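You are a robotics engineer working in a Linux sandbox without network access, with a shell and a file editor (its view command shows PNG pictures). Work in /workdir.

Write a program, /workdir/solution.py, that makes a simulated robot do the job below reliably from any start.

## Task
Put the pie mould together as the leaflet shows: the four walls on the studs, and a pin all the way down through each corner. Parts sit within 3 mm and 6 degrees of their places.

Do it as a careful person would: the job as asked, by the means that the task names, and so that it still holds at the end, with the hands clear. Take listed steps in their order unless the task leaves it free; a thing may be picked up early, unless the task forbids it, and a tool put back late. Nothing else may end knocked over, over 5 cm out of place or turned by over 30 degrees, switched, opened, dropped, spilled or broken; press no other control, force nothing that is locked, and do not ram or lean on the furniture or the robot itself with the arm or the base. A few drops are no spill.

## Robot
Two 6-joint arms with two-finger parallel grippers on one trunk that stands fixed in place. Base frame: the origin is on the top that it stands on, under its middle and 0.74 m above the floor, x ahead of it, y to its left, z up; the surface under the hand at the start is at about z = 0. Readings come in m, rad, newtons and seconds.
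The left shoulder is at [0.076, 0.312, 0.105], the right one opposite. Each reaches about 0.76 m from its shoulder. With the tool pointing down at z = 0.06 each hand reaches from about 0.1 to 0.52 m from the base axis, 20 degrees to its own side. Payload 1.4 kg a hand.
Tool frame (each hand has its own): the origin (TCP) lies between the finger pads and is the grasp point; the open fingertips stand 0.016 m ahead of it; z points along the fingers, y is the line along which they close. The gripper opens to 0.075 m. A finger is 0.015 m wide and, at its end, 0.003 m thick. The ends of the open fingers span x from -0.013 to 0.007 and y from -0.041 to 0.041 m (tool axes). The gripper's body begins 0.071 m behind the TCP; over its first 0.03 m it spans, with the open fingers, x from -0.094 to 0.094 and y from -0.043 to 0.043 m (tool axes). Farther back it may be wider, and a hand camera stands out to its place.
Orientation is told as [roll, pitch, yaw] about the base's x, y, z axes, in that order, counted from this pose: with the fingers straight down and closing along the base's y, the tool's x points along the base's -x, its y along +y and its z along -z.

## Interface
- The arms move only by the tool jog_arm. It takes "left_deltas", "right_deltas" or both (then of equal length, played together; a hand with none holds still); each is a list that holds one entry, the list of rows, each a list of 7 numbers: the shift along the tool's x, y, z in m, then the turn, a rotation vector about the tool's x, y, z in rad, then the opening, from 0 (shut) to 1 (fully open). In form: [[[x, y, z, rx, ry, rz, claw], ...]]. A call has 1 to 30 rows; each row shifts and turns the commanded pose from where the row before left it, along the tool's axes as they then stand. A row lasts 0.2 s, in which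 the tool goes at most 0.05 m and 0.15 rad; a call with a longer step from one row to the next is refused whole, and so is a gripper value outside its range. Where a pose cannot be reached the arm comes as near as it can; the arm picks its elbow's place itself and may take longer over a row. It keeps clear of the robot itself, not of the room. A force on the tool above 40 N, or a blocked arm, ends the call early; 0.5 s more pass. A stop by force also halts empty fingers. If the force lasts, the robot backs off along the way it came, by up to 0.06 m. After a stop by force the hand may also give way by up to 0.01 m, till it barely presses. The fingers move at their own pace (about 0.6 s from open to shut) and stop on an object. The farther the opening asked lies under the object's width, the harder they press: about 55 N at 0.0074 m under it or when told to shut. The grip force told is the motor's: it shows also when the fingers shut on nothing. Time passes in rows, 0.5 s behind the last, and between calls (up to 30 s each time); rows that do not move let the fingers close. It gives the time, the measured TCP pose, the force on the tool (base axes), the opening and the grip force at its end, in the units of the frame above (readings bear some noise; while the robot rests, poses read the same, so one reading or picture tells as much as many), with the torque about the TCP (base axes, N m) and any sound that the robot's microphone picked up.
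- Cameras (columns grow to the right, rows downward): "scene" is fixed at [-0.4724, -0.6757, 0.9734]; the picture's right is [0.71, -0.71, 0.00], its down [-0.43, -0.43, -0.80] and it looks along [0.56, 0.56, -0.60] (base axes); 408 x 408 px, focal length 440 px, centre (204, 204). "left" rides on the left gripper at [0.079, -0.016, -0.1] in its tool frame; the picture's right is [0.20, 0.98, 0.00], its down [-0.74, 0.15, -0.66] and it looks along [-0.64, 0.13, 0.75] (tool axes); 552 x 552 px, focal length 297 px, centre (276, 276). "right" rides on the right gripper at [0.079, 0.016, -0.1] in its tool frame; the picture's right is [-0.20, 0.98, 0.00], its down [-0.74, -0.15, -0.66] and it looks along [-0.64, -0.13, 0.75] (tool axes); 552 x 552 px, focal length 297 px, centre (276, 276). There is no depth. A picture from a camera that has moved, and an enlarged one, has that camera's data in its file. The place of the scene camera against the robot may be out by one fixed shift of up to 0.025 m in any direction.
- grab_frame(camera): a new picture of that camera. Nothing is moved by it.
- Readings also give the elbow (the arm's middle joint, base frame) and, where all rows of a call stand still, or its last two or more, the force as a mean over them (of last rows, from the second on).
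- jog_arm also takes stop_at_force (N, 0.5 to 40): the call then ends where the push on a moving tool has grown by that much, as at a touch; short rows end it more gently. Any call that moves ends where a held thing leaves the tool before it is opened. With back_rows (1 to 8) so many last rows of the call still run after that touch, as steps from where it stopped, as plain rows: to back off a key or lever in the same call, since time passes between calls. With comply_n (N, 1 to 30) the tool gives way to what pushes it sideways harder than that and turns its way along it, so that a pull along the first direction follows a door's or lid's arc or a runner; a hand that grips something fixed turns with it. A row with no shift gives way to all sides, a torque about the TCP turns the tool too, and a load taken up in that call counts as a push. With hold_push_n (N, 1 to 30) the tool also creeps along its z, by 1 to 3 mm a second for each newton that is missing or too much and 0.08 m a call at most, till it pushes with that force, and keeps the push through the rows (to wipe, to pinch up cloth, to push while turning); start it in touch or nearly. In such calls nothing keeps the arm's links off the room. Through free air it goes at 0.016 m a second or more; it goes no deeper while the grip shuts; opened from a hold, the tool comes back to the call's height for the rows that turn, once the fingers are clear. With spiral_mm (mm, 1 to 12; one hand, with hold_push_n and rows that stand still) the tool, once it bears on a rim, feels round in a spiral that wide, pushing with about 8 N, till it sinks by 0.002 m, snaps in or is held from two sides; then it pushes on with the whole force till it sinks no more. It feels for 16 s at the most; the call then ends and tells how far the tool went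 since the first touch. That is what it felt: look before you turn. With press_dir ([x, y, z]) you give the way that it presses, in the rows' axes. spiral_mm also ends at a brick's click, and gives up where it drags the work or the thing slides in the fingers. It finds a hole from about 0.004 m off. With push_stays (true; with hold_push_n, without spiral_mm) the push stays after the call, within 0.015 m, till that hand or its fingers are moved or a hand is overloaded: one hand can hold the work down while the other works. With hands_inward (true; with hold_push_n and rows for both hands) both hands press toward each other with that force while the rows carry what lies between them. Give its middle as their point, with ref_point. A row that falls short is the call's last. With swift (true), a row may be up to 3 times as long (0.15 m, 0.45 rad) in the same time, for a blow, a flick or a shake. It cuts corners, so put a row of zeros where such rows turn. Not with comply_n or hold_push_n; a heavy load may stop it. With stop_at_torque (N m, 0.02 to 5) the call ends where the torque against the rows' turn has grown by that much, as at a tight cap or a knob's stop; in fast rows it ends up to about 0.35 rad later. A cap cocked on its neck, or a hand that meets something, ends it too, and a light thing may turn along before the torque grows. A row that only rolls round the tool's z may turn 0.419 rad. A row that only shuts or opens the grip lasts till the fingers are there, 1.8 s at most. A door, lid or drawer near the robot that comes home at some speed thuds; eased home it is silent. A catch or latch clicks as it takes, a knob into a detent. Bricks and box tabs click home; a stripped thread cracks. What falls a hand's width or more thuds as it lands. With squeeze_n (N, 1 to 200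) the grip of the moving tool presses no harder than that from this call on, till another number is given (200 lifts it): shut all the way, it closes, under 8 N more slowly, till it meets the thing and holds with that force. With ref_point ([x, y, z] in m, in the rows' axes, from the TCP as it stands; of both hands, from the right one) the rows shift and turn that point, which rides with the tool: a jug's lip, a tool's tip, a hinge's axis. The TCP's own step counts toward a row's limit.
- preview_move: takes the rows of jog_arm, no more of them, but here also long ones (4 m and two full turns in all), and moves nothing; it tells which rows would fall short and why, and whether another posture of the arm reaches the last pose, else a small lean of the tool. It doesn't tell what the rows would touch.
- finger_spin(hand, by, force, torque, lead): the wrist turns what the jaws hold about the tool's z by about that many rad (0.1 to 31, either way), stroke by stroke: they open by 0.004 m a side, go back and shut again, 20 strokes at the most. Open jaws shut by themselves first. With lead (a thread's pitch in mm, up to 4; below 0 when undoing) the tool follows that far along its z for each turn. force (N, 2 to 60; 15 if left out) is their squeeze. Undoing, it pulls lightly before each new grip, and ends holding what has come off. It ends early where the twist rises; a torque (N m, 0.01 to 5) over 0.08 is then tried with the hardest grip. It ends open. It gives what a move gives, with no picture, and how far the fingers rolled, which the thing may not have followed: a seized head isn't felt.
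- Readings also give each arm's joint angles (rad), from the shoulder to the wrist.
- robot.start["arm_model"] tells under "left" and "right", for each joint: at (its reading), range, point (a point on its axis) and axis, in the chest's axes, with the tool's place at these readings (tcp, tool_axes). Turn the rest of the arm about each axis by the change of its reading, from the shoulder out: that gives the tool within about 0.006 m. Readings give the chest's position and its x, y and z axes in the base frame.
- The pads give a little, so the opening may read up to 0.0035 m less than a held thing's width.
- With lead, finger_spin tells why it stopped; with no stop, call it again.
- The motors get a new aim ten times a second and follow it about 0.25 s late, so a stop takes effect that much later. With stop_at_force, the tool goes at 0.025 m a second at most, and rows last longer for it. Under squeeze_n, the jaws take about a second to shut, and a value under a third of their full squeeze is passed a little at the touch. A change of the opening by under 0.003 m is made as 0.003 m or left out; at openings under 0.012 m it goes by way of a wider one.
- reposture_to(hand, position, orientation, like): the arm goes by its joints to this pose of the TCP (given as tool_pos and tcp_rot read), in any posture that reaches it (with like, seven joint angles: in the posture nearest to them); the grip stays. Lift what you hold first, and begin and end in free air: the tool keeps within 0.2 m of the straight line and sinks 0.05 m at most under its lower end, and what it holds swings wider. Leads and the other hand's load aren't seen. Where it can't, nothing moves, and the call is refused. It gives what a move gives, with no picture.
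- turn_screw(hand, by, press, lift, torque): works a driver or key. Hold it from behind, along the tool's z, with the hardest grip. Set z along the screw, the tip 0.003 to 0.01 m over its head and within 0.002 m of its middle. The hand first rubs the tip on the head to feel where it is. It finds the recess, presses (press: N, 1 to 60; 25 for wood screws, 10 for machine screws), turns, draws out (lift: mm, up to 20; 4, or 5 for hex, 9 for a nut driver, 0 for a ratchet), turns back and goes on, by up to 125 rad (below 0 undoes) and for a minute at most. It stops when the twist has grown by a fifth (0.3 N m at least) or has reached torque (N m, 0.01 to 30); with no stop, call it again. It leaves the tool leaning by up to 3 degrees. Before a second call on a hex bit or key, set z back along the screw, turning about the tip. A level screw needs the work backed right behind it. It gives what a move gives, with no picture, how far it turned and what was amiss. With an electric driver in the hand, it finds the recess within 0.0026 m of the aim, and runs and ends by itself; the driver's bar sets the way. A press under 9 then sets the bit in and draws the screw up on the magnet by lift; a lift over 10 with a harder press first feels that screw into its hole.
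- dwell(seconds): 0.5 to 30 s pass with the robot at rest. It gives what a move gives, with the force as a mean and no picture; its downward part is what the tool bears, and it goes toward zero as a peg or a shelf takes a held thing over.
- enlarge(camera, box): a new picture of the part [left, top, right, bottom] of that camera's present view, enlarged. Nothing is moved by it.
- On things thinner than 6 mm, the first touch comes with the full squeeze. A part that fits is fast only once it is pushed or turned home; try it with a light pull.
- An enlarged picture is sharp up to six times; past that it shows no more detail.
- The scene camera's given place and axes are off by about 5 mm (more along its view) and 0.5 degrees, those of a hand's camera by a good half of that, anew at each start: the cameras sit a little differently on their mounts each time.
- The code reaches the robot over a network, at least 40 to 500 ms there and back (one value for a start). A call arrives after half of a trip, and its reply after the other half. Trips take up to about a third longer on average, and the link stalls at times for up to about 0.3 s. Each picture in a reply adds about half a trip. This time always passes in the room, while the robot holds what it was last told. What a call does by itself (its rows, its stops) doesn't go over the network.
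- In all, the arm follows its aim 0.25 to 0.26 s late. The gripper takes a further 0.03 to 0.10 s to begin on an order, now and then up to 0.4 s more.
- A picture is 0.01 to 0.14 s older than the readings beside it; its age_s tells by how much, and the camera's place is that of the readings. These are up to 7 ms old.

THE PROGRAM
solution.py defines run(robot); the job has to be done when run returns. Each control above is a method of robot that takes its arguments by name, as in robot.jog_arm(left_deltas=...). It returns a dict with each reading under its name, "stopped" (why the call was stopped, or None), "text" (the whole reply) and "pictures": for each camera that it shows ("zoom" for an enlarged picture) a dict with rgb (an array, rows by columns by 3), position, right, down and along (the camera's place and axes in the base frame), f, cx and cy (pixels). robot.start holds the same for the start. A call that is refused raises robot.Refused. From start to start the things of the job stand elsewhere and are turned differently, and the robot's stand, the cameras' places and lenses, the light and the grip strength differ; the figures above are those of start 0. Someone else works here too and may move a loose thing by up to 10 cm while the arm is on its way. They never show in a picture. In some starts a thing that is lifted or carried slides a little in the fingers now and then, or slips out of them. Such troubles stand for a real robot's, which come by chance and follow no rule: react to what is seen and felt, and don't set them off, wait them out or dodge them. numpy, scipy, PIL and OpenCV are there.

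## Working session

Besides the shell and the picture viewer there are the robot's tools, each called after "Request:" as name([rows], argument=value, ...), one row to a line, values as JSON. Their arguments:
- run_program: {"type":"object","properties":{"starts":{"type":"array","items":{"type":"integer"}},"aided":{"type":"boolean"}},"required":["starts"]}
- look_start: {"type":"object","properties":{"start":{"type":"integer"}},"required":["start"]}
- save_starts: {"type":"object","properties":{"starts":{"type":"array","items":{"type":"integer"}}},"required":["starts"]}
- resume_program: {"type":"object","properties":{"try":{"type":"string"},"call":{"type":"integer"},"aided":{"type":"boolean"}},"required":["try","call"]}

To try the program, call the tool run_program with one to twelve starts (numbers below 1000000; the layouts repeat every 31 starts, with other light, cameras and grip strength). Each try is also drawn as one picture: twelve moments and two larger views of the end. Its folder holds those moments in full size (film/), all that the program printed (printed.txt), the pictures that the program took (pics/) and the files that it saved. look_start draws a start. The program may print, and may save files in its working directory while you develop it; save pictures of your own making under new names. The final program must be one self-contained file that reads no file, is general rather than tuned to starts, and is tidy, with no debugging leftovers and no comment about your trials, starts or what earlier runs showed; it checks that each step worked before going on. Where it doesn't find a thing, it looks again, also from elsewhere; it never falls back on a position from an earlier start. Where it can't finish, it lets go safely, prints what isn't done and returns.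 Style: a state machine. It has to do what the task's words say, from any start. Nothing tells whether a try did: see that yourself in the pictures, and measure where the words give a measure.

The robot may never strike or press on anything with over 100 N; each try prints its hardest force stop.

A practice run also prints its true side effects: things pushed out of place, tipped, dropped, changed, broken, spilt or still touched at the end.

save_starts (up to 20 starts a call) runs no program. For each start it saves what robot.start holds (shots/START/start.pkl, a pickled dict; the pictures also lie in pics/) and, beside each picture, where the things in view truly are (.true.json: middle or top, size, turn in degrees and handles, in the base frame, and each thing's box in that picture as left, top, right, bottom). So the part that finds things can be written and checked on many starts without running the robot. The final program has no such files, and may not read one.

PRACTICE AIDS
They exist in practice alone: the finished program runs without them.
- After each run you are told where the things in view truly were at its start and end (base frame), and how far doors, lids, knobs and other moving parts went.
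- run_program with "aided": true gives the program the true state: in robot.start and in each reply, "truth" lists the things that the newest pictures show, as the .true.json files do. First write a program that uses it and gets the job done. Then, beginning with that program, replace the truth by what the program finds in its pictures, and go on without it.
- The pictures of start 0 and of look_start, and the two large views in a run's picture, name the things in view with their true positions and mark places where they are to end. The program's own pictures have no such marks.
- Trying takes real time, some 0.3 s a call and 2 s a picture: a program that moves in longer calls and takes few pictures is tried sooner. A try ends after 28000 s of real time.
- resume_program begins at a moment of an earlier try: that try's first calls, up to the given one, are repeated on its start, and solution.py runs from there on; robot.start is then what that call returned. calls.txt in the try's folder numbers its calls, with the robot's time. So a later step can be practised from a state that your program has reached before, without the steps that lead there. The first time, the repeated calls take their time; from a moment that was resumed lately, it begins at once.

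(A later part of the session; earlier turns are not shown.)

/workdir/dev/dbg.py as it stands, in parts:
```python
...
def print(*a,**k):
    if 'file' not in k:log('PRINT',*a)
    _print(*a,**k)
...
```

```bash
cd /workdir; head -c 1500 runs/020_start58/calls.txt | tail -c 600; awk '$1>252 && $1<300' runs/020_start49/log.txt | grep -v glide | cut -c1-130 | head -12
```

```text
 jog_arm
49 108.4 s enlarge
50 109.9 s enlarge
51 112.8 s jog_arm
52 113.0 s enlarge
53 114.6 s enlarge
54 116.5 s jog_arm
55 118.8 s jog_arm
56 119.1 s enlarge
57 124.8 s jog_arm
58 127.8 s jog_arm
59 128.0 s grab_frame
60 131.6 s jog_arm
61 131.9 s grab_frame
62 133.9 s jog_arm
63 135.2 s jog_arm
64 136.6 s jog_arm
65 139.0 s jog_arm
66 140.4 s jog_arm
67 141.7 s jog_arm
68 143.1 s jog_arm
69 145.4 s jog_arm
70 145.7 s grab_frame
71 153.2 s jog_arm
72 154.9 s jog_arm
73 155.2 s grab_frame
74 157.9 s jog_arm
75 159.3 s jog_arm
76 160.7 s jog_arm
77 162.1 s jog_arm
78 163.6 s jog_arm
79 165.0  252.1    v52 r x1.0 floor0 q0.00 n0 UNSEEN d[-0.0 0.0 0.0 0.0 0.0 0.0] 
 252.1    v52 r x1.0 short6 q0.00 n0 UNSEEN d[-0.0 0.0 0.0 -0.0 0.0 0.0] hold[-0.0 -0.2 -0.5 0.0 0.1 0.0]
 252.1    v53 r x1.0 floor0 q0.00 n0 UNSEEN d[-0.0 0.0 0.0 0.0 0.0 0.0] 
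 252.1    v53 r x1.0 short6 q0.00 n0 UNSEEN d[-0.0 0.0 0.0 -0.0 0.0 0.0] hold[-0.0 -0.2 -0.5 0.0 0.1 0.0]
 252.1    v54 r x1.0 floor0 q0.00 n0 UNSEEN d[-0.0 0.0 0.0 0.0 0.0 0.0] 
 252.1    v54 r x1.0 short6 q0.00 n0 UNSEEN d[-0.0 0.0 0.0 -0.0 0.0 0.0] hold[-0.0 -0.2 -0.5 0.0 0.1 0.0]
 252.1 PRINT Setback in line_up: the short wall is not to be seen in the fingers.
 252.1 RECOVER
 258.8    grip r 0.0796 -> 0.0748 0.0
 261.1    v55 l x1.0 short6 q0.77 n133 d[-0.1 0.2 -0.2 -0.0 -0.0 -0.0] hold[-0.1 -0.2 -0.3 -0.0 0.1 0.0]
 261.1 LINE_UP short6 left slot 1 cost 0.5 grip[4.1 0.4 52.5 178.5 0.0 -23.5] 0.034
 261.1    route l 1 [-1.26  0.4   1.26  1.17 -0.05 -0.22]
```

```bash
cd /workdir; awk '$1>180 && $1<206' runs/020_start49/log.txt | grep -v glide | cut -c1-130 | head -14;  awk '$1>261 && $1<290' runs/020_start49/log.txt | grep -v glide | cut -c1-130 | head -8; python - <<'E'
import pickle
D=pickle.load(open('/workdir/runs/020_start49/dump.pkl','rb'))
for i in (42,47,52):print([(q.round(2),o) for q,o in D[i]['state']])
E
```

```text
 181.5    v38 l x1.5 short6 q0.75 n245 d[0.9 -0.1 0.7 0.2 0.1 -0.0] 
 181.5   grasp left short6 grip[4.1 0.4 52.5 178.5 0.0 -23.5] 0.034 up
 181.5    route l 1 [-0.37 -0.36  2.14  1.2   0.24  1.12]
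 185.2    v39 l x1.0 short6 q0.75 n211 d[-1.6 0.4 0.3 0.0 0.2 -0.3] 
 191.6    grip l 0 -> 0.0024 52.7
 193.8    v40 l x1.0 short6 q0.81 n133 d[0.1 0.3 0.5 0.0 -0.0 -0.1] hold[-0.0 -0.2 -0.4 0.0 0.0 0.1]
 193.8 LINE_UP short6 left slot 1 cost 0.5 grip[4.1 0.4 52.5 178.5 0.0 -23.5] 0.034
 193.8    route l 2 [-1.26  0.4   1.25  1.18 -0.05 -0.22]
 199.0    v41 l x1.0 floor0 q0.64 n520 d[1.7 0.4 0.1 0.3 -0.2 -0.1] 
 199.0    v41 l x1.0 short6 q0.77 n133 d[0.2 -0.0 0.1 -0.1 -0.1 0.0] hold[-0.1 -0.3 -0.4 -0.0 0.1 0.1]
 205.3    v42 r x1.0 floor0 q0.00 n0 UNSEEN d[0.0 -0.0 0.0 -0.0 0.0 0.0] 
 205.3    v42 r x1.0 short6 q0.00 n0 UNSEEN d[0.0 0.0 0.0 0.0 0.0 -0.0] hold[-0.1 -0.3 -0.4 -0.0 0.1 0.1]
 205.3    v43 r x1.0 floor0 q0.00 n0 UNSEEN d[0.0 -0.0 0.0 -0.0 0.0 0.0] 
 205.3    v43 r x1.0 short6 q0.00 n0 UNSEEN d[0.0 0.0 0.0 0.0 0.0 -0.0] hold[-0.1 -0.3 -0.4 -0.0 0.1 0.1]
 261.1    v55 l x1.0 short6 q0.77 n133 d[-0.1 0.2 -0.2 -0.0 -0.0 -0.0] hold[-0.1 -0.2 -0.3 -0.0 0.1 0.0]
 261.1 LINE_UP short6 left slot 1 cost 0.5 grip[4.1 0.4 52.5 178.5 0.0 -23.5] 0.034
 261.1    route l 1 [-1.26  0.4   1.26  1.17 -0.05 -0.22]
 262.7    v56 l x1.0 floor0 q0.64 n502 d[-0.3 0.3 0.1 0.2 -0.1 0.1] 
 262.7    v56 l x1.0 short6 q0.76 n133 d[0.2 0.1 0.2 0.0 -0.0 0.0] hold[-0.0 -0.2 -0.5 -0.0 0.2 0.0]
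 268.8    route r 3 [ 2.21 -0.52  2.37  1.48  0.72 -1.26]
 282.5    v57 r x2.4 floor0 q0.13 n197 UNSEEN d[-0.7 -5.3 1.6 -0.3 0.3 0.3] 
 282.5    v57 r x2.4 short6 q0.13 n204 UNSEEN d[-2.9 2.2 -4.1 0.7 0.3 -0.2] hold[-0.0 -0.2 -0.5 -0.0 0.2 0.0]
[(array([-1.26,  0.39,  1.44,  0.99, -0.05, -0.23]), 0.003), (array([-0.8 , -0.5 ,  1.85,  1.45,  0.  ,  0.01]), 0.0196)]
[(array([-1.26,  0.39,  1.45,  0.99, -0.05, -0.23]), 0.003), (array([-0.8 , -0.5 ,  1.85,  1.45,  0.  ,  0.  ]), 0.0396)]
[(array([-1.26,  0.39,  1.45,  0.99, -0.05, -0.23]), 0.003), (array([-0.8 , -0.5 ,  1.85,  1.45,  0.  ,  0.  ]), 0.0596)]
```

```bash
cd /workdir; ls; wc -l src/*.py; cat mk.sh; cat dev/ed.py
```

```text
__pycache__
dev
mk.sh
pics
runs
shots
solution.py
src
start0
tmp
tools_mont.py
   191 src/a_geom.py
   208 src/b_shapes.py
   272 src/c_vision.py
   142 src/d_filter.py
   179 src/e_rig.py
   311 src/f_scene.py
   407 src/g_plan.py
   410 src/h_job.py
  2120 total
#!/bin/bash
cd /workdir; cat src/[a-z]_*.py > solution.py; [ "$1" = final ] || cat dev/dbg.py $1 >> solution.py; python -m py_compile solution.py; python -m pyflakes solution.py 2>/dev/null | head
A,B_,C,D,E_,F,G,H=['/workdir/src/'+n+'.py' for n in 'a_geom b_shapes c_vision d_filter e_rig f_scene g_plan h_job'.split()]
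def sub(f,a,b):
    s=open(f).read();assert s.count(a)==1,(f,s.count(a),a);open(f,'w').write(s.replace(a,b))
```

```bash
cd /workdir; cat src/a_geom.py src/b_shapes.py
```

```text
"""Put the pie mould together: the long walls, the short walls, then a pin through each corner.

The hand cameras find the parts by matching outline models to the edges in their pictures. One
Kalman filter keeps the parts' poses together with the arms' joint errors and the cameras' mounts,
so every look also corrects the arms. A planner picks the hand, the grip and a clear way. The state
machine at the end of the file does the job and checks each step by eye. Units: m and rad, but part
drawings are in mm.
"""
from contextlib import suppress
from dataclasses import dataclass
from functools import lru_cache
from itertools import combinations, permutations, product

import cv2
import numpy as np
from scipy.optimize import linear_sum_assignment
from scipy.spatial.distance import cdist
from scipy.spatial.transform import Rotation

MM, DEG = 1e-3, np.pi / 180
X, Y, Z = range(3)


# ------------------------------------------------------------------ poses (4 x 4, may be stacked)

def shift(x=0.0, y=0.0, z=0.0):
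    T = np.zeros(np.broadcast(x, y, z).shape + (4, 4)) + np.eye(4)
    T[..., X, 3], T[..., Y, 3], T[..., Z, 3] = x, y, z
    return T


def turn(axis, angle):
    i, j = (axis + 1) % 3, (axis + 2) % 3
    T = np.zeros(np.shape(angle) + (4, 4)) + np.eye(4)
    T[..., i, i] = T[..., j, j] = np.cos(angle)
    T[..., j, i], T[..., i, j] = np.sin(angle), -np.sin(angle)
    return T


def pose(rotation, position):
    T = shift(*position)
    T[:3, :3] = rotation.as_matrix()
    return T


def from_twist(twist):
    return pose(Rotation.from_rotvec(twist[3:]), twist[:3])


def to_twist(T):
    return np.r_[T[:3, 3], Rotation.from_matrix(T[:3, :3]).as_rotvec()]


def inv(T):
    return np.linalg.inv(T)


def norm(v):
    return np.linalg.norm(v, axis=-1)


def apply(T, points):
    return points @ np.swapaxes(T[..., :3, :3], -1, -2) + T[..., None, :3, 3]


def adjoint(T):
    R = T[:3, :3]
    return np.block([[R, np.cross(T[:3, 3], R.T).T], [np.zeros((3, 3)), R]])


def transfer(cov, T):
    """The covariance of a twist in the frame T, told in the frame that T is given in."""
    return adjoint(T) @ cov @ adjoint(T).T


def heading(T):
    return np.arctan2(T[Y, X], T[X, X])


def spread(mm, degrees):
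    """Covariance of a twist from its standard deviations (one number or three each)."""
    return np.diag(np.r_[np.full(3, MM) * mm, np.full(3, DEG) * degrees] ** 2)


# ------------------------------------------------------------------ the robot's build

SIDES = {'left': 1, 'right': -1}
SHOULDER = (0.06, 0.3, 0.1052)
LINKS = [(Z, (0.02, 0, 0)), (Y, (0, 0, 0.264)), (Y, (-0.06, 0, 0.245)),
         (Y, (0, 0, 0.0741)), (X, (0, 0, 0)), (Z, (0.044, 0, 0.1662))]
# The elbow's range is cut short where the arm would be straight or folded tight, and the shoulder's
# where it leans so far back that the arm's weight no longer takes up its play.
JOINT_LOW = np.array([-2.58, -0.85, 0.485, -1.535, -1.535, -2.059])
JOINT_HIGH = np.array([2.58, 2.059, 2.85, 1.535, 1.535, 2.059])
FULL_OPENING = 0.075
TOOL_DOWN = turn(Y, np.pi)
MOUNTS = {'left': from_twist((0.0786, -0.0164, -0.1004, -0.5996, -0.4879, 1.3036)),
          'right': from_twist((0.0786, 0.0162, -0.0992, -0.5151, -0.632, 1.6895))}

# Sections of a finger in the tool frame: z, least x, greatest x, thickness (mm).
FINGER = np.array([(16, -3, 4, 2), (11, -9, 4.5, 2.5), (0, -17, 5, 3.5), (-14, -31, 5, 6),
                   (-32, -52, 6, 13), (-41, -75, 6, 18), (-46, -94, 7, 22), (-66, -94, 7, 26)])
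PALM = np.array([(-94, 8), (-48, 48), (-92, -66)])


def joint_frames(side, q):
    """The frames of the six joints and, last, of the tool."""
    frames = [shift(SHOULDER[X], SHOULDER[Y] * side, SHOULDER[Z])]
    for i, (axis, link) in enumerate(LINKS):
        frames.append(frames[-1] @ turn(axis, q[..., i]) @ shift(*link))
    return frames


def forward(side, q):
    return joint_frames(side, q)[-1]


def inverse(side, T):
    """Joint angles for tool poses; NaN where they are out of reach."""
    upper, fore, wrist = (norm(np.array(LINKS[i][1])) for i in (1, 2, 3))
    crank = np.arctan2(-LINKS[2][1][X], LINKS[2][1][Z])
    w = T[..., :3, 3] - T[..., :3, :3] @ LINKS[5][1] - np.multiply(SHOULDER, (1, side, 1))
    swing = np.arctan2(w[..., Y], w[..., X])
    M = turn(Z, -swing) @ T
    pitch = np.arctan2(M[..., X, Z], M[..., Z, Z]) % (2 * np.pi)
    out = norm(w[..., :2]) - LINKS[0][1][X] - wrist * np.sin(pitch)
    up = w[..., Z] - wrist * np.cos(pitch)
    cosine = (out ** 2 + up ** 2 - upper ** 2 - fore ** 2) / (2 * upper * fore)
    bend = np.arccos(np.where(abs(cosine) < 1, cosine, np.nan))
    lean = np.arctan2(out, up) - np.arctan2(fore * np.sin(bend), upper + fore * np.cos(bend))
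    return np.stack([swing, lean, bend + crank, pitch - lean - bend - crank,
                     -np.arcsin(np.clip(M[..., Y, Z], -1, 1)),
                     np.arctan2(M[..., Y, X], M[..., Y, Y])], -1)


def joint_room(q, leeway=0.0):
    """How far the nearest joint is from its limit; below 0 where there is no such posture."""
    return np.nan_to_num((np.minimum(q - JOINT_LOW, JOINT_HIGH - q) + leeway).min(-1), nan=-1.0)


def finger_balls(opening):
    """Balls (x, y, z, radius) that fill the two fingers, in the tool frame."""
    balls = []
    for z in (15, 11, 6, 0, -7, -14, -22, -31, -40, -52):
        low, high, thick = (np.interp(-z, -FINGER[:, 0], FINGER[:, i]) for i in (1, 2, 3))
        count = max(2, int((high - low) / (thick + 7)) + 1)
        for x, side in product(np.linspace(low + thick / 2, high - thick / 2, count), (-1, 1)):
            balls.append((x, side * (opening / MM + thick) / 2, z, thick / 2))
    return np.array(balls) * MM


def body_balls(side):
    """Balls that fill the gripper's body and the camera on its stalk, in the tool frame."""
    palm = [(x, y, -79, 15) for x in (-81, -56, -31, -6) for y in (-35, -12, 12, 35)]
    motor = [(-44, 0, z, 33) for z in (-110, -138, -166)] + [(-83, 0, -105, 18)]
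    camera = [(x, -0.2 * side * x, -112, 7) for x in (5, 25, 45, 62)] + [(86, -18 * side, -108, 20)]
    return np.array(palm + motor + camera) * MM


def hand_balls(side, opening):
    return np.vstack([finger_balls(opening), body_balls(side)])


def hand_pieces(opening):
    """Corner points of convex pieces that make up the fingers and the palm."""
    pieces = [np.array(list(product(*PALM))) * MM]
    for side, pair in product((-1, 1), zip(FINGER, FINGER[1:])):
        pieces.append(MM * np.array([(x, side * (opening / MM / 2 + y), z) for z, low, high, thick
                                     in pair for x in (low, high) for y in (0, thick)]))
    return pieces


def carry(T, balls):
    """Balls moved by one or more poses."""
    centres = apply(T, balls[..., :3])
    return np.concatenate([centres, np.broadcast_to(balls[..., 3:], centres.shape[:-1] + (1,))], -1)


UPPER_ARM = np.array([(0, 0, z, 46) for z in range(0, 265, 44)]) * MM
FOREARM = np.array([(-60, 0, z, 36) for z in range(0, 246, 35)]) * MM
WRIST = np.array([(0, y, 0, 38) for y in (-22, 22)] + [(x, 0, 74, 38) for x in (-45, -75)]) * MM
LINK_BALLS = len(UPPER_ARM) + len(FOREARM) + len(WRIST)
FOOT_HEIGHT, FOOT_RADIUS = 0.04, 0.095  # a ball around the arm's foot that the robot keeps its hand out of


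def arm_balls(side, q, hand):
    """Balls that fill the whole arm in postures q, given those of its hand in the tool frame."""
    frames = joint_frames(side, q)
    links = [carry(frames[i] @ turn(Y, q[..., i]), balls)
             for i, balls in ((1, UPPER_ARM), (2, FOREARM), (3, WRIST))]
    return np.concatenate(links + [carry(frames[-1], hand)], -2)


# ------------------------------------------------------------------ drawings of the things

class Shape:
    """Solids (for hiding and collisions) and points along the edges that a camera may see."""

    def __init__(self, step):
        self.step = step * MM
        self.boxes, self.rods, self._edges = [], [], []

    def edge(self, points, directions, radius=0.0):
        """With a radius, the points lie on a rod's axis and stand for one side of its outline."""
        self._edges.append(np.c_[points * MM, np.broadcast_to(directions, points.shape),
                                 np.full((len(points), 2), (radius * MM, len(self._edges)))])

    def line(self, a, b, radius=0.0):
        a, b = np.array(a, float), np.array(b, float)
        count = max(1, int(norm(b - a) * MM / self.step + 0.37))
        self.edge(a + np.outer((np.arange(count) + 0.5) / count, b - a), (b - a) / norm(b - a), radius)

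    def circle(self, centre, axis, size, count=14, radius=0.0):
        rim = turn(axis, np.arange(count) * 2 * np.pi / count + 0.1)[:, :3]
        self.edge(centre + size * rim[..., (axis + 1) % 3], rim[..., (axis + 2) % 3], radius)

    def box(self, *spans, edges=True):
        spans = np.sort(np.array(spans, float))
        self.boxes.append(spans.T * MM)
        for a, b in combinations(np.array(list(product(*spans))), 2):
            if edges and (a != b).sum() == 1 and norm(b - a) > 3.3:
                self.line(a, b)

    def rod(self, centre, axis, span, radius, ends=(0, 1), count=14):
        tips = np.array([centre, centre], float)
        tips[:, axis] = span
        self.rods.append((axis, tips * MM, radius * MM))
        self.line(*tips, radius)
        self.line(*tips, -radius)
        for end in ends:
            self.circle(tips[end], axis, radius, count)

    def finish(self):
        """Drop the edges that lie inside or flush with a solid, and derive the collision data."""
        rows = np.vstack(self._edges)
        points, along = rows[:, :3], rows[:, 3:6]
        across = np.roll(along, 1, 1), np.roll(along, 2, 1)
        filled = sum(self.holds(points + 2e-4 * (i * across[0] + j * across[1])).astype(int)
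                     for i, j in product((-1, 1), repeat=2))
        rows = rows[(rows[:, 6] != 0) | (abs(along).max(1) < 1 - 1e-9) | (filled % 2 == 1)]
        self.points, self.along, self.radius = rows[:, :3], rows[:, 3:6], rows[:, 6]
        self.group = rows[:, 7].astype(int)
        self.bounds = np.array(self.boxes + [tips + np.outer((-r, r), np.arange(3) != axis)
                                             for axis, tips, r in self.rods])
        self.extent = np.array([self.bounds[:, 0].min(0), self.bounds[:, 1].max(0)])
        self.corners = np.array(list(product(*self.extent.T)))
        self.balls = np.c_[self.points, abs(self.radius)][::2]
        return self

    def holds(self, points):
        inside = np.zeros(len(points), bool)
        for low, high in self.boxes:
            inside |= ((points > low) & (points < high)).all(1)
        for axis, (low, high), radius in self.rods:
            inside |= ((points[:, axis] > low[axis]) & (points[:, axis] < high[axis])
                       & (norm(np.delete(points - low, axis, 1)) < radius))
        return inside

    def outline(self, eye):
        sideways = np.cross(self.along, eye - self.points)
        return self.points + sideways * (self.radius / (norm(sideways) + 1e-12))[:, None]

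    def hides(self, eye, points, skin=1.2e-4):
        """Which of the points the solids hide from the eye."""
        rays = np.where(abs(points - eye) < 1e-9, 1e-9, points - eye)
        hidden = np.zeros(len(points), bool)

        def crossed(enter, leave):
            return (enter < leave) & (enter < 1) & (leave > 0)

        def through(low, high, ray):
            a, b = (low + skin - eye) / ray, (high - skin - eye) / ray
            return np.minimum(a, b), np.maximum(a, b)

        enter, leave = through(*self.extent, rays)
        near = np.flatnonzero(crossed(enter.max(1), leave.min(1)))
        if len(near) == 0:
            return hidden
        for low, high in self.boxes:
            enter, leave = through(low, high, rays[near])
            hidden[near] |= crossed(enter.max(1), leave.min(1))
        for axis, (low, high), radius in self.rods:
            flat, off = np.delete(rays[near], axis, 1), np.delete(eye - low, axis)
            square, mixed = (flat ** 2).sum(1), flat @ off
            root = np.sqrt(np.maximum(mixed ** 2 - square * (off @ off - (radius - skin) ** 2), 0))
            enter, leave = through(low, high, rays[near])
            hidden[near] |= crossed(np.maximum((-mixed - root) / square, enter[:, axis]),
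                                    np.minimum((-mixed + root) / square, leave[:, axis]))
        return hidden

    def distance(self, points, solids=slice(None)):
        bounds = self.bounds[solids]
        beyond = np.maximum(bounds[:, 0] - points[:, None], points[:, None] - bounds[:, 1])
        return (norm(np.maximum(beyond, 0)) + np.minimum(beyond.max(-1), 0)).min(1)


class Assembly:
    """A body and those that are fixed to it, taken as one shape."""
    outline = Shape.outline

    def __init__(self, base, parts):
        self.members = [(base.shape, np.eye(4))] + [(part.shape, part.local) for part in parts]
        self.step = base.shape.step
        self.points = np.vstack([apply(T, shape.points) for shape, T in self.members])
        self.along = np.vstack([shape.along @ T[:3, :3].T for shape, T in self.members])
        self.radius = np.concatenate([shape.radius for shape, _ in self.members])
        self.group = np.concatenate([shape.group + 100 * i for i, (shape, _) in enumerate(self.members)])

    def hides(self, eye, points):
        return np.any([shape.hides(apply(inv(T), eye[None])[0], apply(inv(T), points))
                       for shape, T in self.members], 0)


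QUADRANTS = list(product((-1, 1), repeat=2))
PLATE_TOP, STUD_TOP, BOARD_TOP, POST_TOP = 6.5, 17.0, 12.0, 42.0
WALL_TOP, FLANGE_WIDTH, HOLE_OUT, KNUCKLE_OUT = 62.2, 17.1, 9.3, 6.1
CORNER, POSTS = (98.5, 43.0), ((-40, 35), (-80, 85.3))
PIN_TIP, PIN_COLLAR, PIN_SEAT = -67.0, -14.3, 81.5


def floor_shape():
    shape = Shape(5)
    shape.box((-116.2, 116.2), (-59.3, 59.3), (0, PLATE_TOP))
    shape.box((-89.1, 89.1), (-33.7, 33.7), (PLATE_TOP, 9.5))
    for (i, j), (x, y) in product(QUADRANTS, ((60, 46.1), (101.7, 16))):
        shape.rod((i * x, j * y, 0), Z, (PLATE_TOP, STUD_TOP - 2.5), 2.9, ends=())
        shape.circle((i * x, j * y, STUD_TOP), Z, 2.0, 8)
    return shape.finish()


def wall_shape(length, flange, hole, knuckle, knuckle_span, step):
    """x runs along the wall, y outward to the flange, z up from its foot; lengths are halves."""
    shape = Shape(step)
    shape.box((-length, length), (-1.1, 0.3), (0, WALL_TOP - 1.5))
    shape.box((-flange, flange), (0, FLANGE_WIDTH), (0, 2.7))
    shape.rod((0, 0.4, WALL_TOP - 1.5), X, (1 - length, length - 1), 1.55, ends=())
    for i in (-1, 1):
        for z in (0, 2.7):
            shape.circle((i * hole, HOLE_OUT, z), Z, 3.8)
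        shape.rod((i * knuckle, KNUCKLE_OUT, 0), Z, knuckle_span, 6, count=18)
        shape.circle((i * knuckle, KNUCKLE_OUT, knuckle_span[1]), Z, 4.3)
        shape.box((i * (knuckle - 11.6), i * (knuckle - 4)), (-0.2, 3.4), knuckle_span)
    return shape.finish()


def pin_shape():
    """The origin is the ring's middle, z points up the pin and y through the ring."""
    shape = Shape(3)
    shape.rod((0, 0, 0), Z, (PIN_TIP + 3, PIN_COLLAR), 2, ends=())
    shape.rod((0, 0, 0), Z, (PIN_COLLAR, PIN_COLLAR + 3), 5.1)
    for radius in (-1.95, 1.95):
        shape.circle((0, 0, 0), Y, 9.9, 24, radius)
    for i in (-1, 1):
        shape.box((i * 8.5, i * 11.3), (-1.5, 1.5), (-4, 4), edges=False)
        shape.box((-4, 4), (-1.5, 1.5), (i * 8.5, i * 11.3), edges=False)
    return shape.finish()


def board_shape(hand):
    """A board with two rails and two posts; the two boards are mirror images."""
    shape = Shape(8)
    shape.box((-145, 145), (-130, 130), (0, BOARD_TOP))
    shape.box((62.6, 70), (-75, 75), (BOARD_TOP, 24))
    shape.box((-53.9, -46.5), (-81.3 * hand, -29.3 * hand), (BOARD_TOP, 24))
    for x, y in POSTS:
        shape.rod((x, y * hand, 0), Z, (BOARD_TOP, POST_TOP), 11)
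    return shape.finish()


def leaflet_shape():
    """The leaflet's face, leaning back toward x, with z up along it."""
    shape = Shape(14)
    shape.box((0, 3), (-210, 210), (0, 297))
    shape.box((3, 40), (-210, 210), (0, 297), edges=False)
    return shape.finish()


FLOOR, PIN, LEAFLET = floor_shape(), pin_shape(), leaflet_shape()
LEAFLET_REST = shift(z=5 * MM) @ turn(Y, 28 * DEG)
BOARDS = {hand: board_shape(hand) for hand in (1, -1)}
LONG_WALL = wall_shape(89.2, 81.9, 60, CORNER[X], (0, 29.9), 4)
SHORT_WALL = wall_shape(34.4, 26.4, 16, CORNER[Y], (31, 62), 3)
WALLS = (LONG_WALL, SHORT_WALL)


def wall_slots(headings, out):
    return turn(Z, np.array(headings) * DEG) @ shift(0, (out - KNUCKLE_OUT) * MM, PLATE_TOP * MM)


# Where the parts belong in the mould floor's frame, and where the pins wait in a board's frame.
SLOTS = {LONG_WALL: wall_slots((0, 180), CORNER[Y]), SHORT_WALL: wall_slots((90, 270), CORNER[X]),
         PIN: shift(*(np.array(QUADRANTS) * CORNER * MM).T, PIN_SEAT * MM)}
STANDS = {shape: shift(*(np.array(POSTS) * (1, hand) * MM).T, (BOARD_TOP - PIN_TIP) * MM) @ turn(Z, np.pi / 2)
          for hand, shape in BOARDS.items()}
# The points of a part that are lined up on its way down, and those that show that it sits.
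AIM_POINTS = {LONG_WALL: np.array([(-75, HOLE_OUT, 0), (75, HOLE_OUT, 0), (0, 0, 30)]) * MM,
              SHORT_WALL: np.array([(-25, HOLE_OUT, 0), (25, HOLE_OUT, 0), (0, 0, 35)]) * MM,
              PIN: np.array([(0, 0, PIN_TIP), (0, 0, -40)]) * MM}
SEAT_POINTS = {**AIM_POINTS, PIN: np.array([(0, 0, PIN_COLLAR)]) * MM}
```

```bash
cd /workdir; cat src/g_plan.py
```

```text
# ------------------------------------------------------------------ ways to hold the parts

@dataclass(eq=False)
class Grip:
    """The tool's pose in a part's frame. Only an upright grip can put the part in its place."""
    pose: np.ndarray
    opening: float
    cost: float
    upright: bool = False
    grounded: bool = False  # the fingertips go down until they touch what the part lies on
    width: float = 3 * MM

    @property
    def doubt(self):
        """How far a part may be off in this grip; flat pads leave it free in their plane only."""
        loose = spread((2.5, 1.5, 4), (7, 4, 3)) if self.grounded else spread((2.5, 0.7, 2.5), (0.6, 3, 0.6))
        return transfer(loose, self.pose)

    def flat(self, T):
        """The part's pose in the tool's frame that is nearest to T and lies flat on the pads."""
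        return from_twist(to_twist(T @ self.pose) * (1, 0, 1, 0, 1, 0)) @ inv(self.pose)


def tool_on(point, fingers, closing, lean):
    """A tool pose in a part's frame (mm), leaning by so many degrees in the plane of its pads."""
    axes = np.transpose([np.cross(closing, fingers), closing, fingers])
    return pose(Rotation.from_matrix(axes), np.multiply(point, MM)) @ turn(Y, lean * DEG)


def wall_grips(shape, places):
    """By the rim from above; for a lying wall, by the flange or from foot to rim."""
    grips, tip = [], shift(z=-16 * MM)
    for x, way in product(places, (-1, 1)):
        for lean, depth, opening in product((15, 0, -15, -30, -45), (26, 19), (0.034, 0.018)):
            T = tool_on((x, 0.4, WALL_TOP - depth * np.cos(lean * DEG)), (0, 0, -1), (0, way, 0), lean)
            cost = abs(x) / 60 + abs(lean) / 45 + (26 - depth) / 20 + (0.034 - opening) * 50
            grips.append(Grip(T @ tip, opening, cost, upright=True))
        for lean, opening in product((0, -20, 15), (0.024, 0.014)):
            T = tool_on((x, 4.5, 1.5), (0, -1, 0), (0, 0, way), lean)
            grips.append(Grip(T @ tip, opening, abs(x) / 60 + abs(lean) / 30 + (0.024 - opening) * 60))
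        for side, roll, depth, lean in product((-1, 1), (0, 5, 10), (0, 3, 6), (0, -20)):
            T = tool_on((x, 0.8 + side * depth, WALL_TOP), (0, side, 0), (0, 0, way), lean)
            rim = shift(x * MM, 0, WALL_TOP * MM)
            T = rim @ turn(X, side * roll * DEG) @ shift(z=-WALL_TOP * MM / 2) @ inv(rim) @ T
            cost = 0.6 + abs(x) / 60 + abs(lean) / 30 + (6 - depth) / 6 + abs(roll - 5 * (side + 1)) / 20
            grips.append(Grip(T @ tip, FULL_OPENING, cost, grounded=True, width=WALL_TOP * MM))
    return [grip for grip in grips if knuckle_room(shape, grip) > 3.5 * MM]


def knuckle_room(shape, grip):
    balls = carry(grip.pose, np.vstack([finger_balls(grip.opening), finger_balls(grip.width)]))
    return (shape.distance(balls[:, :3], [2, 3, 5, 6]) - balls[:, 3]).min()


def pin_grips():
    """By the ring from above; for a lying pin, by the shaft."""
    grips = []
    for way, lean in product((-1, 1), (15, 0, -15, -30, -45)):
        T = tool_on((0, 0, abs(lean) / 20), (0, 0, -1), (0, way, 0), lean) @ shift(2.5 * MM, 0, -8.5 * MM)
        grips.append(Grip(T, 0.026, abs(lean) / 45 + 0.5 * (lean > 0), upright=True))
    for way, side, lean, depth in product((-1, 1), (-1, 1), (0, -20), (-1, 1)):
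        T = tool_on((0, side * depth, -27), (0, side, 0), (way, 0, 0), lean) @ shift(z=-16 * MM)
        grips.append(Grip(T, 0.03, abs(lean) / 30 + (1 - depth) / 4, grounded=True))
    return grips


GRIPS = {LONG_WALL: wall_grips(LONG_WALL, (-40, -20, 0, 20, 40)),
         SHORT_WALL: wall_grips(SHORT_WALL, (-14, -7, 0, 7, 14)), PIN: pin_grips()}


# ------------------------------------------------------------------ planning

REST = np.array([0.8, -0.5, 1.85, 1.45, 0, 0])
POLE_RADIUS, LINK_MARGIN, ROUTE_MARGIN = 0.055, 0.012, 0.025
STAND_OFF, RELEASE = 0.05, 0.02
SPINS = turn(Z, np.arange(0, 360, 30) * DEG)
DETOUR, SPUN = 10.0, 5.0  # costs of a new grip on the way, and of a ring that isn't as in the leaflet
LIFT = {LONG_WALL: 0.055, SHORT_WALL: 0.055, PIN: 0.065}
HOVER = {LONG_WALL: 0.07, SHORT_WALL: 0.08, PIN: 0.085}


def mirrored(arm, q):
    return q * (arm.side, 1, 1, 1, arm.side, arm.side)


def is_spun(shape, place):
    return shape is PIN and abs(np.sin(heading(place))) > 0.1


def backed(T, *shares):
    """The tool drawn back along its fingers by shares of the stand-off, along a new first axis."""
    return np.array([T @ shift(z=-share * STAND_OFF) for share in shares])


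def tipped(arm, tools):
    """Tool poses, tipped outward by up to 12 degrees where the arm would be nearly straight."""
    x, y, z = np.moveaxis(tools[..., :3, 3], -1, 0)
    hinges = shift(x, y, z) @ turn(Z, np.arctan2(y - arm.side * SHOULDER[Y], x - SHOULDER[X]))
    for _ in range(4):
        bent = arm.solve(tools)[..., 2] > JOINT_LOW[2] + 0.15
        tools = hinges @ turn(Y, np.where(bent, 0, -3 * DEG)) @ inv(hinges) @ tools
    return tools


def pick_way(arm, shape, tools, upright=False):
    """The tool at the grip, near it, at its stand-off and lifted; a standing wall can tip along."""
    way = np.array([*backed(tools, 0, 0.64, 1), shift(z=LIFT[shape]) @ tools])
    if shape in WALLS:
        way = tipped(arm, way)
        way[0] = np.where(np.array(upright)[..., None, None], way[0], tools)
    return way


def ball_gaps(balls, others):
    """For each of the balls, the distance to the nearest of the others."""
    low, high = (others[:, :3] - others[:, 3:]).min(0), (others[:, :3] + others[:, 3:]).max(0)
    gaps = norm(balls[..., :3] - np.clip(balls[..., :3], low, high)) - balls[..., 3]
    near = gaps < 0.05
    gaps[near] = (cdist(balls[near][:, :3], others[:, :3]) - others[:, 3]).min(1) - balls[near][:, 3]
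    return gaps


def body_gaps(balls, bodies):
    """For each of the balls, the distance to the table or the nearest of the bodies."""
    gaps = balls[..., Z] - balls[..., 3]
    for body in bodies:
        own = apply(inv(body.pose), balls[..., :3].reshape(-1, 3)).reshape(balls[..., :3].shape)
        distance = norm(own - np.clip(own, *body.shape.extent))
        near = distance - balls[..., 3] < 0.04
        distance[near] = body.shape.distance(own[near])
        gaps = np.minimum(gaps, distance - balls[..., 3])
    return gaps


def strain(postures):
    """Cost of going through postures (first axis) near the joints' limits."""
    room = np.maximum(joint_room(postures).min(0), 0)
    return np.where(room > 0.005, 1.5 * np.exp(-room / 0.1) + 6 * np.exp(-room / 0.012), np.inf)


def squeeze(gap, least):
    """Cost of passing so near to something."""
    return np.where(gap > least, 2 * np.exp(-np.maximum(gap - least, 0) / 0.004), np.inf)


@dataclass
class Step:
    """Which arm takes which part, by which grip, to which slot."""
    cost: float
    part: Body
    slot: int
    arm: Arm
    grip: Grip
    setbacks: int = 0


class Planner:
    """Chooses grips, places and viewpoints, and finds free ways between postures."""

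    def __init__(self, scene):
        self.scene, self.rig, self.rng = scene, scene.rig, scene.rng
        self.daring = 0.0  # by how much the fingers' margins are cut where nothing else will do
        self.caution = 0.0  # how much more room the robot has shown that it wants around itself
        self.dislike = {grip: 0.0 for grips in GRIPS.values() for grip in grips}

    def discourage(self, shape, failed):
        """Make a grip that has failed dearer, and those like it."""
        for grip in GRIPS[shape]:
            far, angle = size_of(inv(failed.pose) @ grip.pose)
            self.dislike[grip] += 0.7 * np.exp(-far / 0.02 - angle / 0.3)

    def own_gaps(self, arm, postures, hand):
        """For each posture, how far the hand is from its own upper arm and foot."""
        balls = arm_balls(arm.side, postures, hand)
        upper, hand = balls[:, None, :len(UPPER_ARM)], balls[:, LINK_BALLS:]
        foot = norm(hand[..., :3] - (SHOULDER[X], SHOULDER[Y] * arm.side, FOOT_HEIGHT)) - FOOT_RADIUS
        upper = (norm(hand[:, :, None, :3] - upper[..., :3]) - upper[..., 3]).min(2)
        return (np.minimum(foot, upper) - hand[..., 3]).min(1, initial=1) - self.caution

    def gaps(self, arm, postures, hand, bodies, others=None):
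        """For each posture, how far arm and hand are from the bodies, the robot and other balls."""
        balls = arm.balls(postures, hand)
        balls[:, :LINK_BALLS, 3] += LINK_MARGIN
        balls = balls[:, len(UPPER_ARM):]
        gaps = np.minimum(body_gaps(balls, bodies), norm(balls[..., :2]) - balls[..., 3] - POLE_RADIUS)
        if others is not None:
            gaps = np.minimum(gaps, ball_gaps(balls, others))
        return np.minimum(gaps.min(1), self.own_gaps(arm, postures, hand[::2]))

    def volume(self, arm, postures=None):
        """Balls that fill an arm, as it stands or in any of the postures."""
        balls = arm.balls(arm.q[None] if postures is None else postures, arm.hand())
        balls[:, :LINK_BALLS, 3] += LINK_MARGIN
        return balls.reshape(-1, 4)

    def route(self, arm, goal):
        """Postures that lead to the goal through free air."""
        start, hand, others = self.rig.aimed(arm), arm.hand(), self.volume(self.rig.other(arm))
        bodies, ends = self.scene.besides(arm.load), np.array([start, goal])
        tools, end_gaps = forward(arm.side, ends), self.gaps(arm, ends, hand, bodies, others)
        nodes = np.vstack([
            *inverse(arm.side, np.array([shift(z=0.04) @ tools, shift(z=0.09) @ tools, tools @ shift(z=-0.06)])),
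            ends - (0, 0.3, 0, 0, 0, 0), ends - (0, 0, 0.3, 0.3, 0, 0),
            np.where((1, 0, 0, 0, 1, 1), ends, REST), mirrored(arm, REST),
            np.linspace(start, goal, 50) + self.rng.normal((0, -0.2, -0.1, 0, 0, 0), 0.35, (50, 6))])
        nodes = nodes[joint_room(nodes) > 0.03]
        nodes = np.vstack([ends, nodes[self.gaps(arm, nodes, hand, bodies, others) > ROUTE_MARGIN]])
        lengths = cdist(*[nodes * (3, 3, 2.5, 1.5, 1.5, 0.8)] * 2)

        @lru_cache(None)
        def boldness(i, j):
            """0 if the stretch keeps its full margin, 1 if it keeps a small one, else 2."""
            postures = np.linspace(nodes[i], nodes[j], int(lengths[i, j] / 0.08) + 3)
            away = norm(forward(arm.side, postures)[:, None, :3, 3] - tools[:, :3, 3])
            gaps = self.gaps(arm, postures, hand, bodies, others)
            full = np.minimum(ROUTE_MARGIN, (np.minimum(end_gaps, 0.8 * end_gaps) - MM + 0.2 * away).min(1))
            small = np.minimum(ROUTE_MARGIN / 2, (end_gaps - 4 * MM + 0.05 * away).min(1))
            return 0 if (gaps > full).all() else 1 if (gaps > small).all() else 2

        paths = [(0, *stops, 1) for count in range(3) for stops in permutations(range(2, len(nodes)), count)]
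        paths.sort(key=lambda path: lengths[path[:-1], path[1:]].sum())
        for allowed, path in product((0, 1), paths):
            if all(boldness(i, j) <= allowed for i, j in zip(path, path[1:])):
                return nodes[list(path[1:])]
        raise NoWay(f'the {arm.name} arm has no free way')

    def _passage(self, arm, tools, openings, least, bodies):
        """Cost of each of several ways, each given by tool poses along the first axis."""
        postures, other = arm.solve(tools), self.rig.other(arm)
        costs, parked = strain(postures), self.volume(other, mirrored(other, REST)[None])
        for opening in set(openings[costs < np.inf]):
            these = np.flatnonzero((costs < np.inf) & (openings == opening))
            hand, some = hand_balls(arm.side, opening), postures[:, these].reshape(-1, 6)
            gaps = self.gaps(arm, some, hand, bodies, parked).reshape(len(tools), -1).min(0)
            own = self.own_gaps(arm, some, hand).reshape(len(tools), -1).min(0)
            costs[these] += squeeze(gaps + self.daring, least[these]) * np.where(least[these] > 0, 1, 0.2)
            costs[these] += 8 * np.exp(-own / 0.009)
        return costs

    def pick_costs(self, arm, part, at):
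        """For each of the part's grips, the cost of picking it up from this pose."""
        grips = GRIPS[part.shape]
        tools = at @ np.array([grip.pose for grip in grips])
        ways = pick_way(arm, part.shape, tools, [grip.upright for grip in grips])
        least = np.array([-1.5 * MM if grip.grounded else 1.5 * MM for grip in grips])
        openings = np.array([grip.opening for grip in grips])
        costs = self._passage(arm, ways, openings, least, self.scene.besides(part))
        # The hand's camera stands to one side of the fingers, and should see a wall's flange.
        blind = [grip.upright and part.shape in WALLS and grip.pose[Y, Y] * arm.side > 0 for grip in grips]
        costs += np.array([grip.cost + self.dislike[grip] for grip in grips]) + 0.2 * np.array(blind)
        costs += 10 * norm((ways[0] - tools)[:, :3, Z])
        return np.where(tools[:, Z, Z] < -0.5, costs, np.inf)

    def put_costs(self, arm, part, holds, places, opening=RELEASE, least=2 * MM):
        """Costs of putting a part at places, with the tool at holds in its frame (broadcast)."""
        tools = places @ holds
        size, tools = tools.shape[:-2], tools.reshape(-1, 4, 4)
        ways, each = np.array([*backed(tools, 0, 1), shift(z=HOVER[part.shape]) @ tools]), np.ones(len(tools))
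        return self._passage(arm, ways, opening * each, least * each, self.scene.besides(part)).reshape(size)

    def slot_costs(self, arm, part, slot, holds):
        """The least cost for each of the holds, and the part's pose in the floor's frame for it."""
        places = SLOTS[part.shape][slot] @ (SPINS if part.shape is PIN else SPINS[:1])
        costs = self.put_costs(arm, part, holds[:, None], self.scene.floor.pose @ places)
        costs += np.array([SPUN * is_spun(part.shape, place) for place in places])
        return costs.min(1), places[costs.argmin(1)]

    def grip_costs(self, arm, part, slot):
        """For each of the part's grips, the cost of putting it into the slot."""
        grips = GRIPS[part.shape]
        upright = np.array([grip.upright for grip in grips])
        costs = np.full(len(grips), np.inf)
        costs[upright] = self.slot_costs(arm, part, slot, np.array([grip.pose for grip in grips])[upright])[0]
        return costs

    def steps(self, parts, slots):
        """For each part and slot the possible steps, cheapest first; some need a new grip on the way."""
        grips, steps = GRIPS[parts[0].shape], {pair: [] for pair in product(parts, slots)}
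        detours = np.array([DETOUR if grip.upright else DETOUR + 3 for grip in grips])
        for arm in self.rig.arms:
            puts = {slot: np.minimum(self.grip_costs(arm, parts[0], slot), detours) for slot in slots}
            picks = {part: self.pick_costs(arm, part, part.pose) for part in parts}
            for (part, slot), own in steps.items():
                own += [Step(cost, part, slot, arm, grip)
                        for cost, grip in zip(picks[part] + puts[slot], grips) if cost < np.inf]
                own.sort(key=lambda step: step.cost)
        return steps

    def next_step(self, parts, slots):
        """Share the slots out among the parts, and begin with the easiest."""
        for self.daring in (0, 2 * MM, 5 * MM):
            steps = self.steps(parts, slots)
            table = np.array([[min([99] + [step.cost for step in steps[part, slot]]) for slot in slots]
                              for part in parts])
            i, j = min(zip(*linear_sum_assignment(table)), key=lambda pair: table[pair])
            for step in steps[parts[i], slots[j]][:8]:
                if step.grip.upright or self.meeting(step, step.grip.pose):
                    return step
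        raise Setback(f'no hand can get at the {NAMES[parts[0].shape]}')

    def meeting(self, step, hold):
        """A posture in which the step's arm can pass the part on, and the other hand's grip for it."""
        giver, taker, part = step.arm, self.rig.other(step.arm), step.part
        bodies, giving = self.scene.besides(part), hand_balls(giver.side, step.grip.width)
        leaving = carry(backed(hold, 0, 0.4), hand_balls(giver.side, step.grip.width + 0.012))
        leaving = np.vstack([carry(hold, giving), *leaving])
        laden = np.vstack([giving, carry(inv(hold), part.shape.balls)])
        postures = self.rng.uniform(JOINT_LOW, JOINT_HIGH, (60000, 6))
        places = giver.pose_at(postures) @ inv(hold)
        places = places[(abs(places[:, :3, 3] - (0.34, 0, 0.2)) < (0.14, 0.22, 0.1)).all(1)]
        places = places[strain(giver.solve(backed(places @ hold, 0, 1))) < np.inf]
        own = giver.solve(backed(places @ hold, 0, 1))
        clear = np.min([self.gaps(giver, postures, laden, bodies) for postures in own], 0) > 0.03
        places, own = places[clear], own[:, clear]
        effort, options = strain(own) + 5 * places[:, Z, 3], []
        for grip, put in zip(GRIPS[part.shape], self.grip_costs(taker, part, step.slot)):
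            if grip.upright:
                way = backed(grip.pose, 0, 0.4, 1)
                taking = [carry(way, hand_balls(taker.side, gap)) for gap in (grip.opening, grip.width)]
                cost = grip.cost + self.dislike[grip] + min(put, DETOUR)
                cost += squeeze(ball_gaps(np.array(taking), leaving).min(), 4 * MM)
                if cost < np.inf:
                    costs = cost + effort + strain(taker.solve(places @ way[:, None]))
                    options += [(costs[i], i, grip) for i in np.argsort(costs)[:20] if costs[i] < np.inf]
        failures = np.zeros(len(places))
        for _, i, grip in sorted(options, key=lambda option: option[0]):
            if failures[i] < 4:
                theirs, taking = taker.solve(backed(places[i] @ grip.pose, 0, 1)), hand_balls(taker.side, grip.opening)
                gaps = [self.gaps(giver, own[:, i], laden, [], taker.balls(theirs[0], taking)[:LINK_BALLS]),
                        self.gaps(taker, theirs, taking, bodies, giver.balls(own[0, i], giving)[:LINK_BALLS])]
                if np.min(gaps) > 0.03:
                    return own[0, i], grip
                failures[i] += 1
        return None

    def landing(self, arm):
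        """Where the held part comes to rest if the hand goes straight down."""
        drops = shift(z=-np.arange(0, 0.5, 2 * MM))
        gaps = body_gaps(carry(drops @ arm.pose, arm.hand()), self.scene.besides(arm.load)).min(1)
        return drops[np.argmax(gaps < 0)] @ arm.load.pose

    def free_posts(self, step):
        pins = [pin.pose[:3, 3] for pin in self.scene.every(PIN) if pin is not step.part]
        posts = [T for board in self.scene.every(*STANDS) for T in board.pose @ STANDS[board.shape]]
        return np.reshape([T @ SPINS for T in posts if all(norm(T[:3, 3] - pin) > 0.02 for pin in pins)], (-1, 4, 4))

    def free_spots(self, step):
        """Poses in which the held part could rest on the table or a board."""
        part, hold = step.part, inv(step.part.local)
        rests = [resting(part.shape, tilt) for tilt in (0, *TILTS[part.shape], -TILTS[PIN][0])]
        rest = min(rests, key=lambda T: (T @ hold)[Z, Z])
        x, y, angle = self.rng.uniform((0.17, -0.42, 0), (0.5, 0.42, 2 * np.pi), (3000, 3)).T
        places = shift(x, y) @ turn(Z, angle) @ rest
        for board in self.scene.every(*STANDS):
            on = (abs(apply(inv(board.pose) @ places, part.shape.corners)[..., :2]) < 0.12).all((1, 2))
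            places[on, Z, 3] += board.pose[Z, 3] + BOARD_TOP * MM
        places = places[strain(step.arm.solve(places @ hold)[None]) < 0.5]
        nudges = [inv(rest) @ shift(0.012 * i, 0.012 * j, 5 * MM) @ rest for i, j in QUADRANTS]
        around = np.insert(np.vstack([apply(T, part.shape.points[::12]) for T in nudges]), 3, 0, 1)
        return places[body_gaps(carry(places, around), self.scene.besides(part)).min(1) > 2 * MM][:60]

    def spare_place(self, step):
        """Where to put the held part down, if possible so that a new grip can take it to its slot."""
        part = step.part
        puts = {arm: self.grip_costs(arm, part, step.slot) for arm in self.rig.arms}
        for offer in [self.free_posts] * (part.shape is PIN) + [self.free_spots]:
            places = offer(step)
            margins = (step.grip.opening, -8 * MM) if step.grip.grounded else ()
            costs = self.put_costs(step.arm, part, inv(part.local), places, *margins)
            for i in np.flatnonzero(costs < 1.5):
                anew = min((self.pick_costs(arm, part, places[i]) + puts[arm]).min() for arm in puts)
                costs[i] += min(anew, 2 * DETOUR) - 3 * DETOUR
            if (costs < np.inf).any():
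                return places[costs.argmin()]
        raise Setback(f'there is no room to put the {NAMES[part.shape]} down')

    def viewpoints(self, arm, bodies, points, keep_off=None, shun=()):
        """The postures from which the arm's camera best tells where the bodies are around the points."""
        other = self.rig.other(arm)
        samples = self.rng.uniform((0, 105, 0, 10, 0.17), (360, 170, 360, 28, 0.42), (8000, 5))
        around, down, roll, up, far = samples.T
        cameras = (shift(*points.mean(0)) @ turn(Z, around * DEG) @ turn(Y, down * DEG) @ shift(z=-far)
                   @ turn(Z, roll * DEG) @ turn(X, -up * DEG))
        postures = arm.solve(cameras @ inv(arm.camera.local))
        usable = joint_room(postures) > 0.04
        for place in shun:
            usable &= norm(cameras[:, :3, 3] - place) > 0.12
        postures = postures[usable]
        travel = norm((postures - arm.q) * (1, 1, 1, 0.7, 0.7, 0.4))
        order, free = np.argsort(travel + self.rng.uniform(0, 2, len(travel))), []
        obstacles = self.scene.besides(arm.load), self.volume(other, keep_off)
        while len(order) and len(free) < 25:
            some, order = order[:250], order[250:]
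            free += list(some[self.gaps(arm, postures[some], arm.hand(), *obstacles) > 0.035])
        known = [np.linalg.inv(spread(4, 4)) + 0.3 * told * (other.load is not None)
                 for told in self.scene.foresee(other, other.q, bodies)]
        levers = [np.concatenate([np.tile(np.eye(3), (len(points), 1, 1)),
                                  np.cross(apply(inv(body.pose), points)[:, None], np.eye(3))], 2) for body in bodies]

        def doubt(i):
            told = self.scene.foresee(arm, postures[i], bodies)
            variances = [np.einsum('nij,jk,nik', J, np.linalg.inv(a + b), J) for J, a, b in zip(levers, known, told)]
            return np.sqrt(variances).sum() * (1 + 0.08 * travel[i] + 2 * max(-0.5 - postures[i, 1], 0))

        return postures[sorted(free[:45], key=doubt)[:6]]
```

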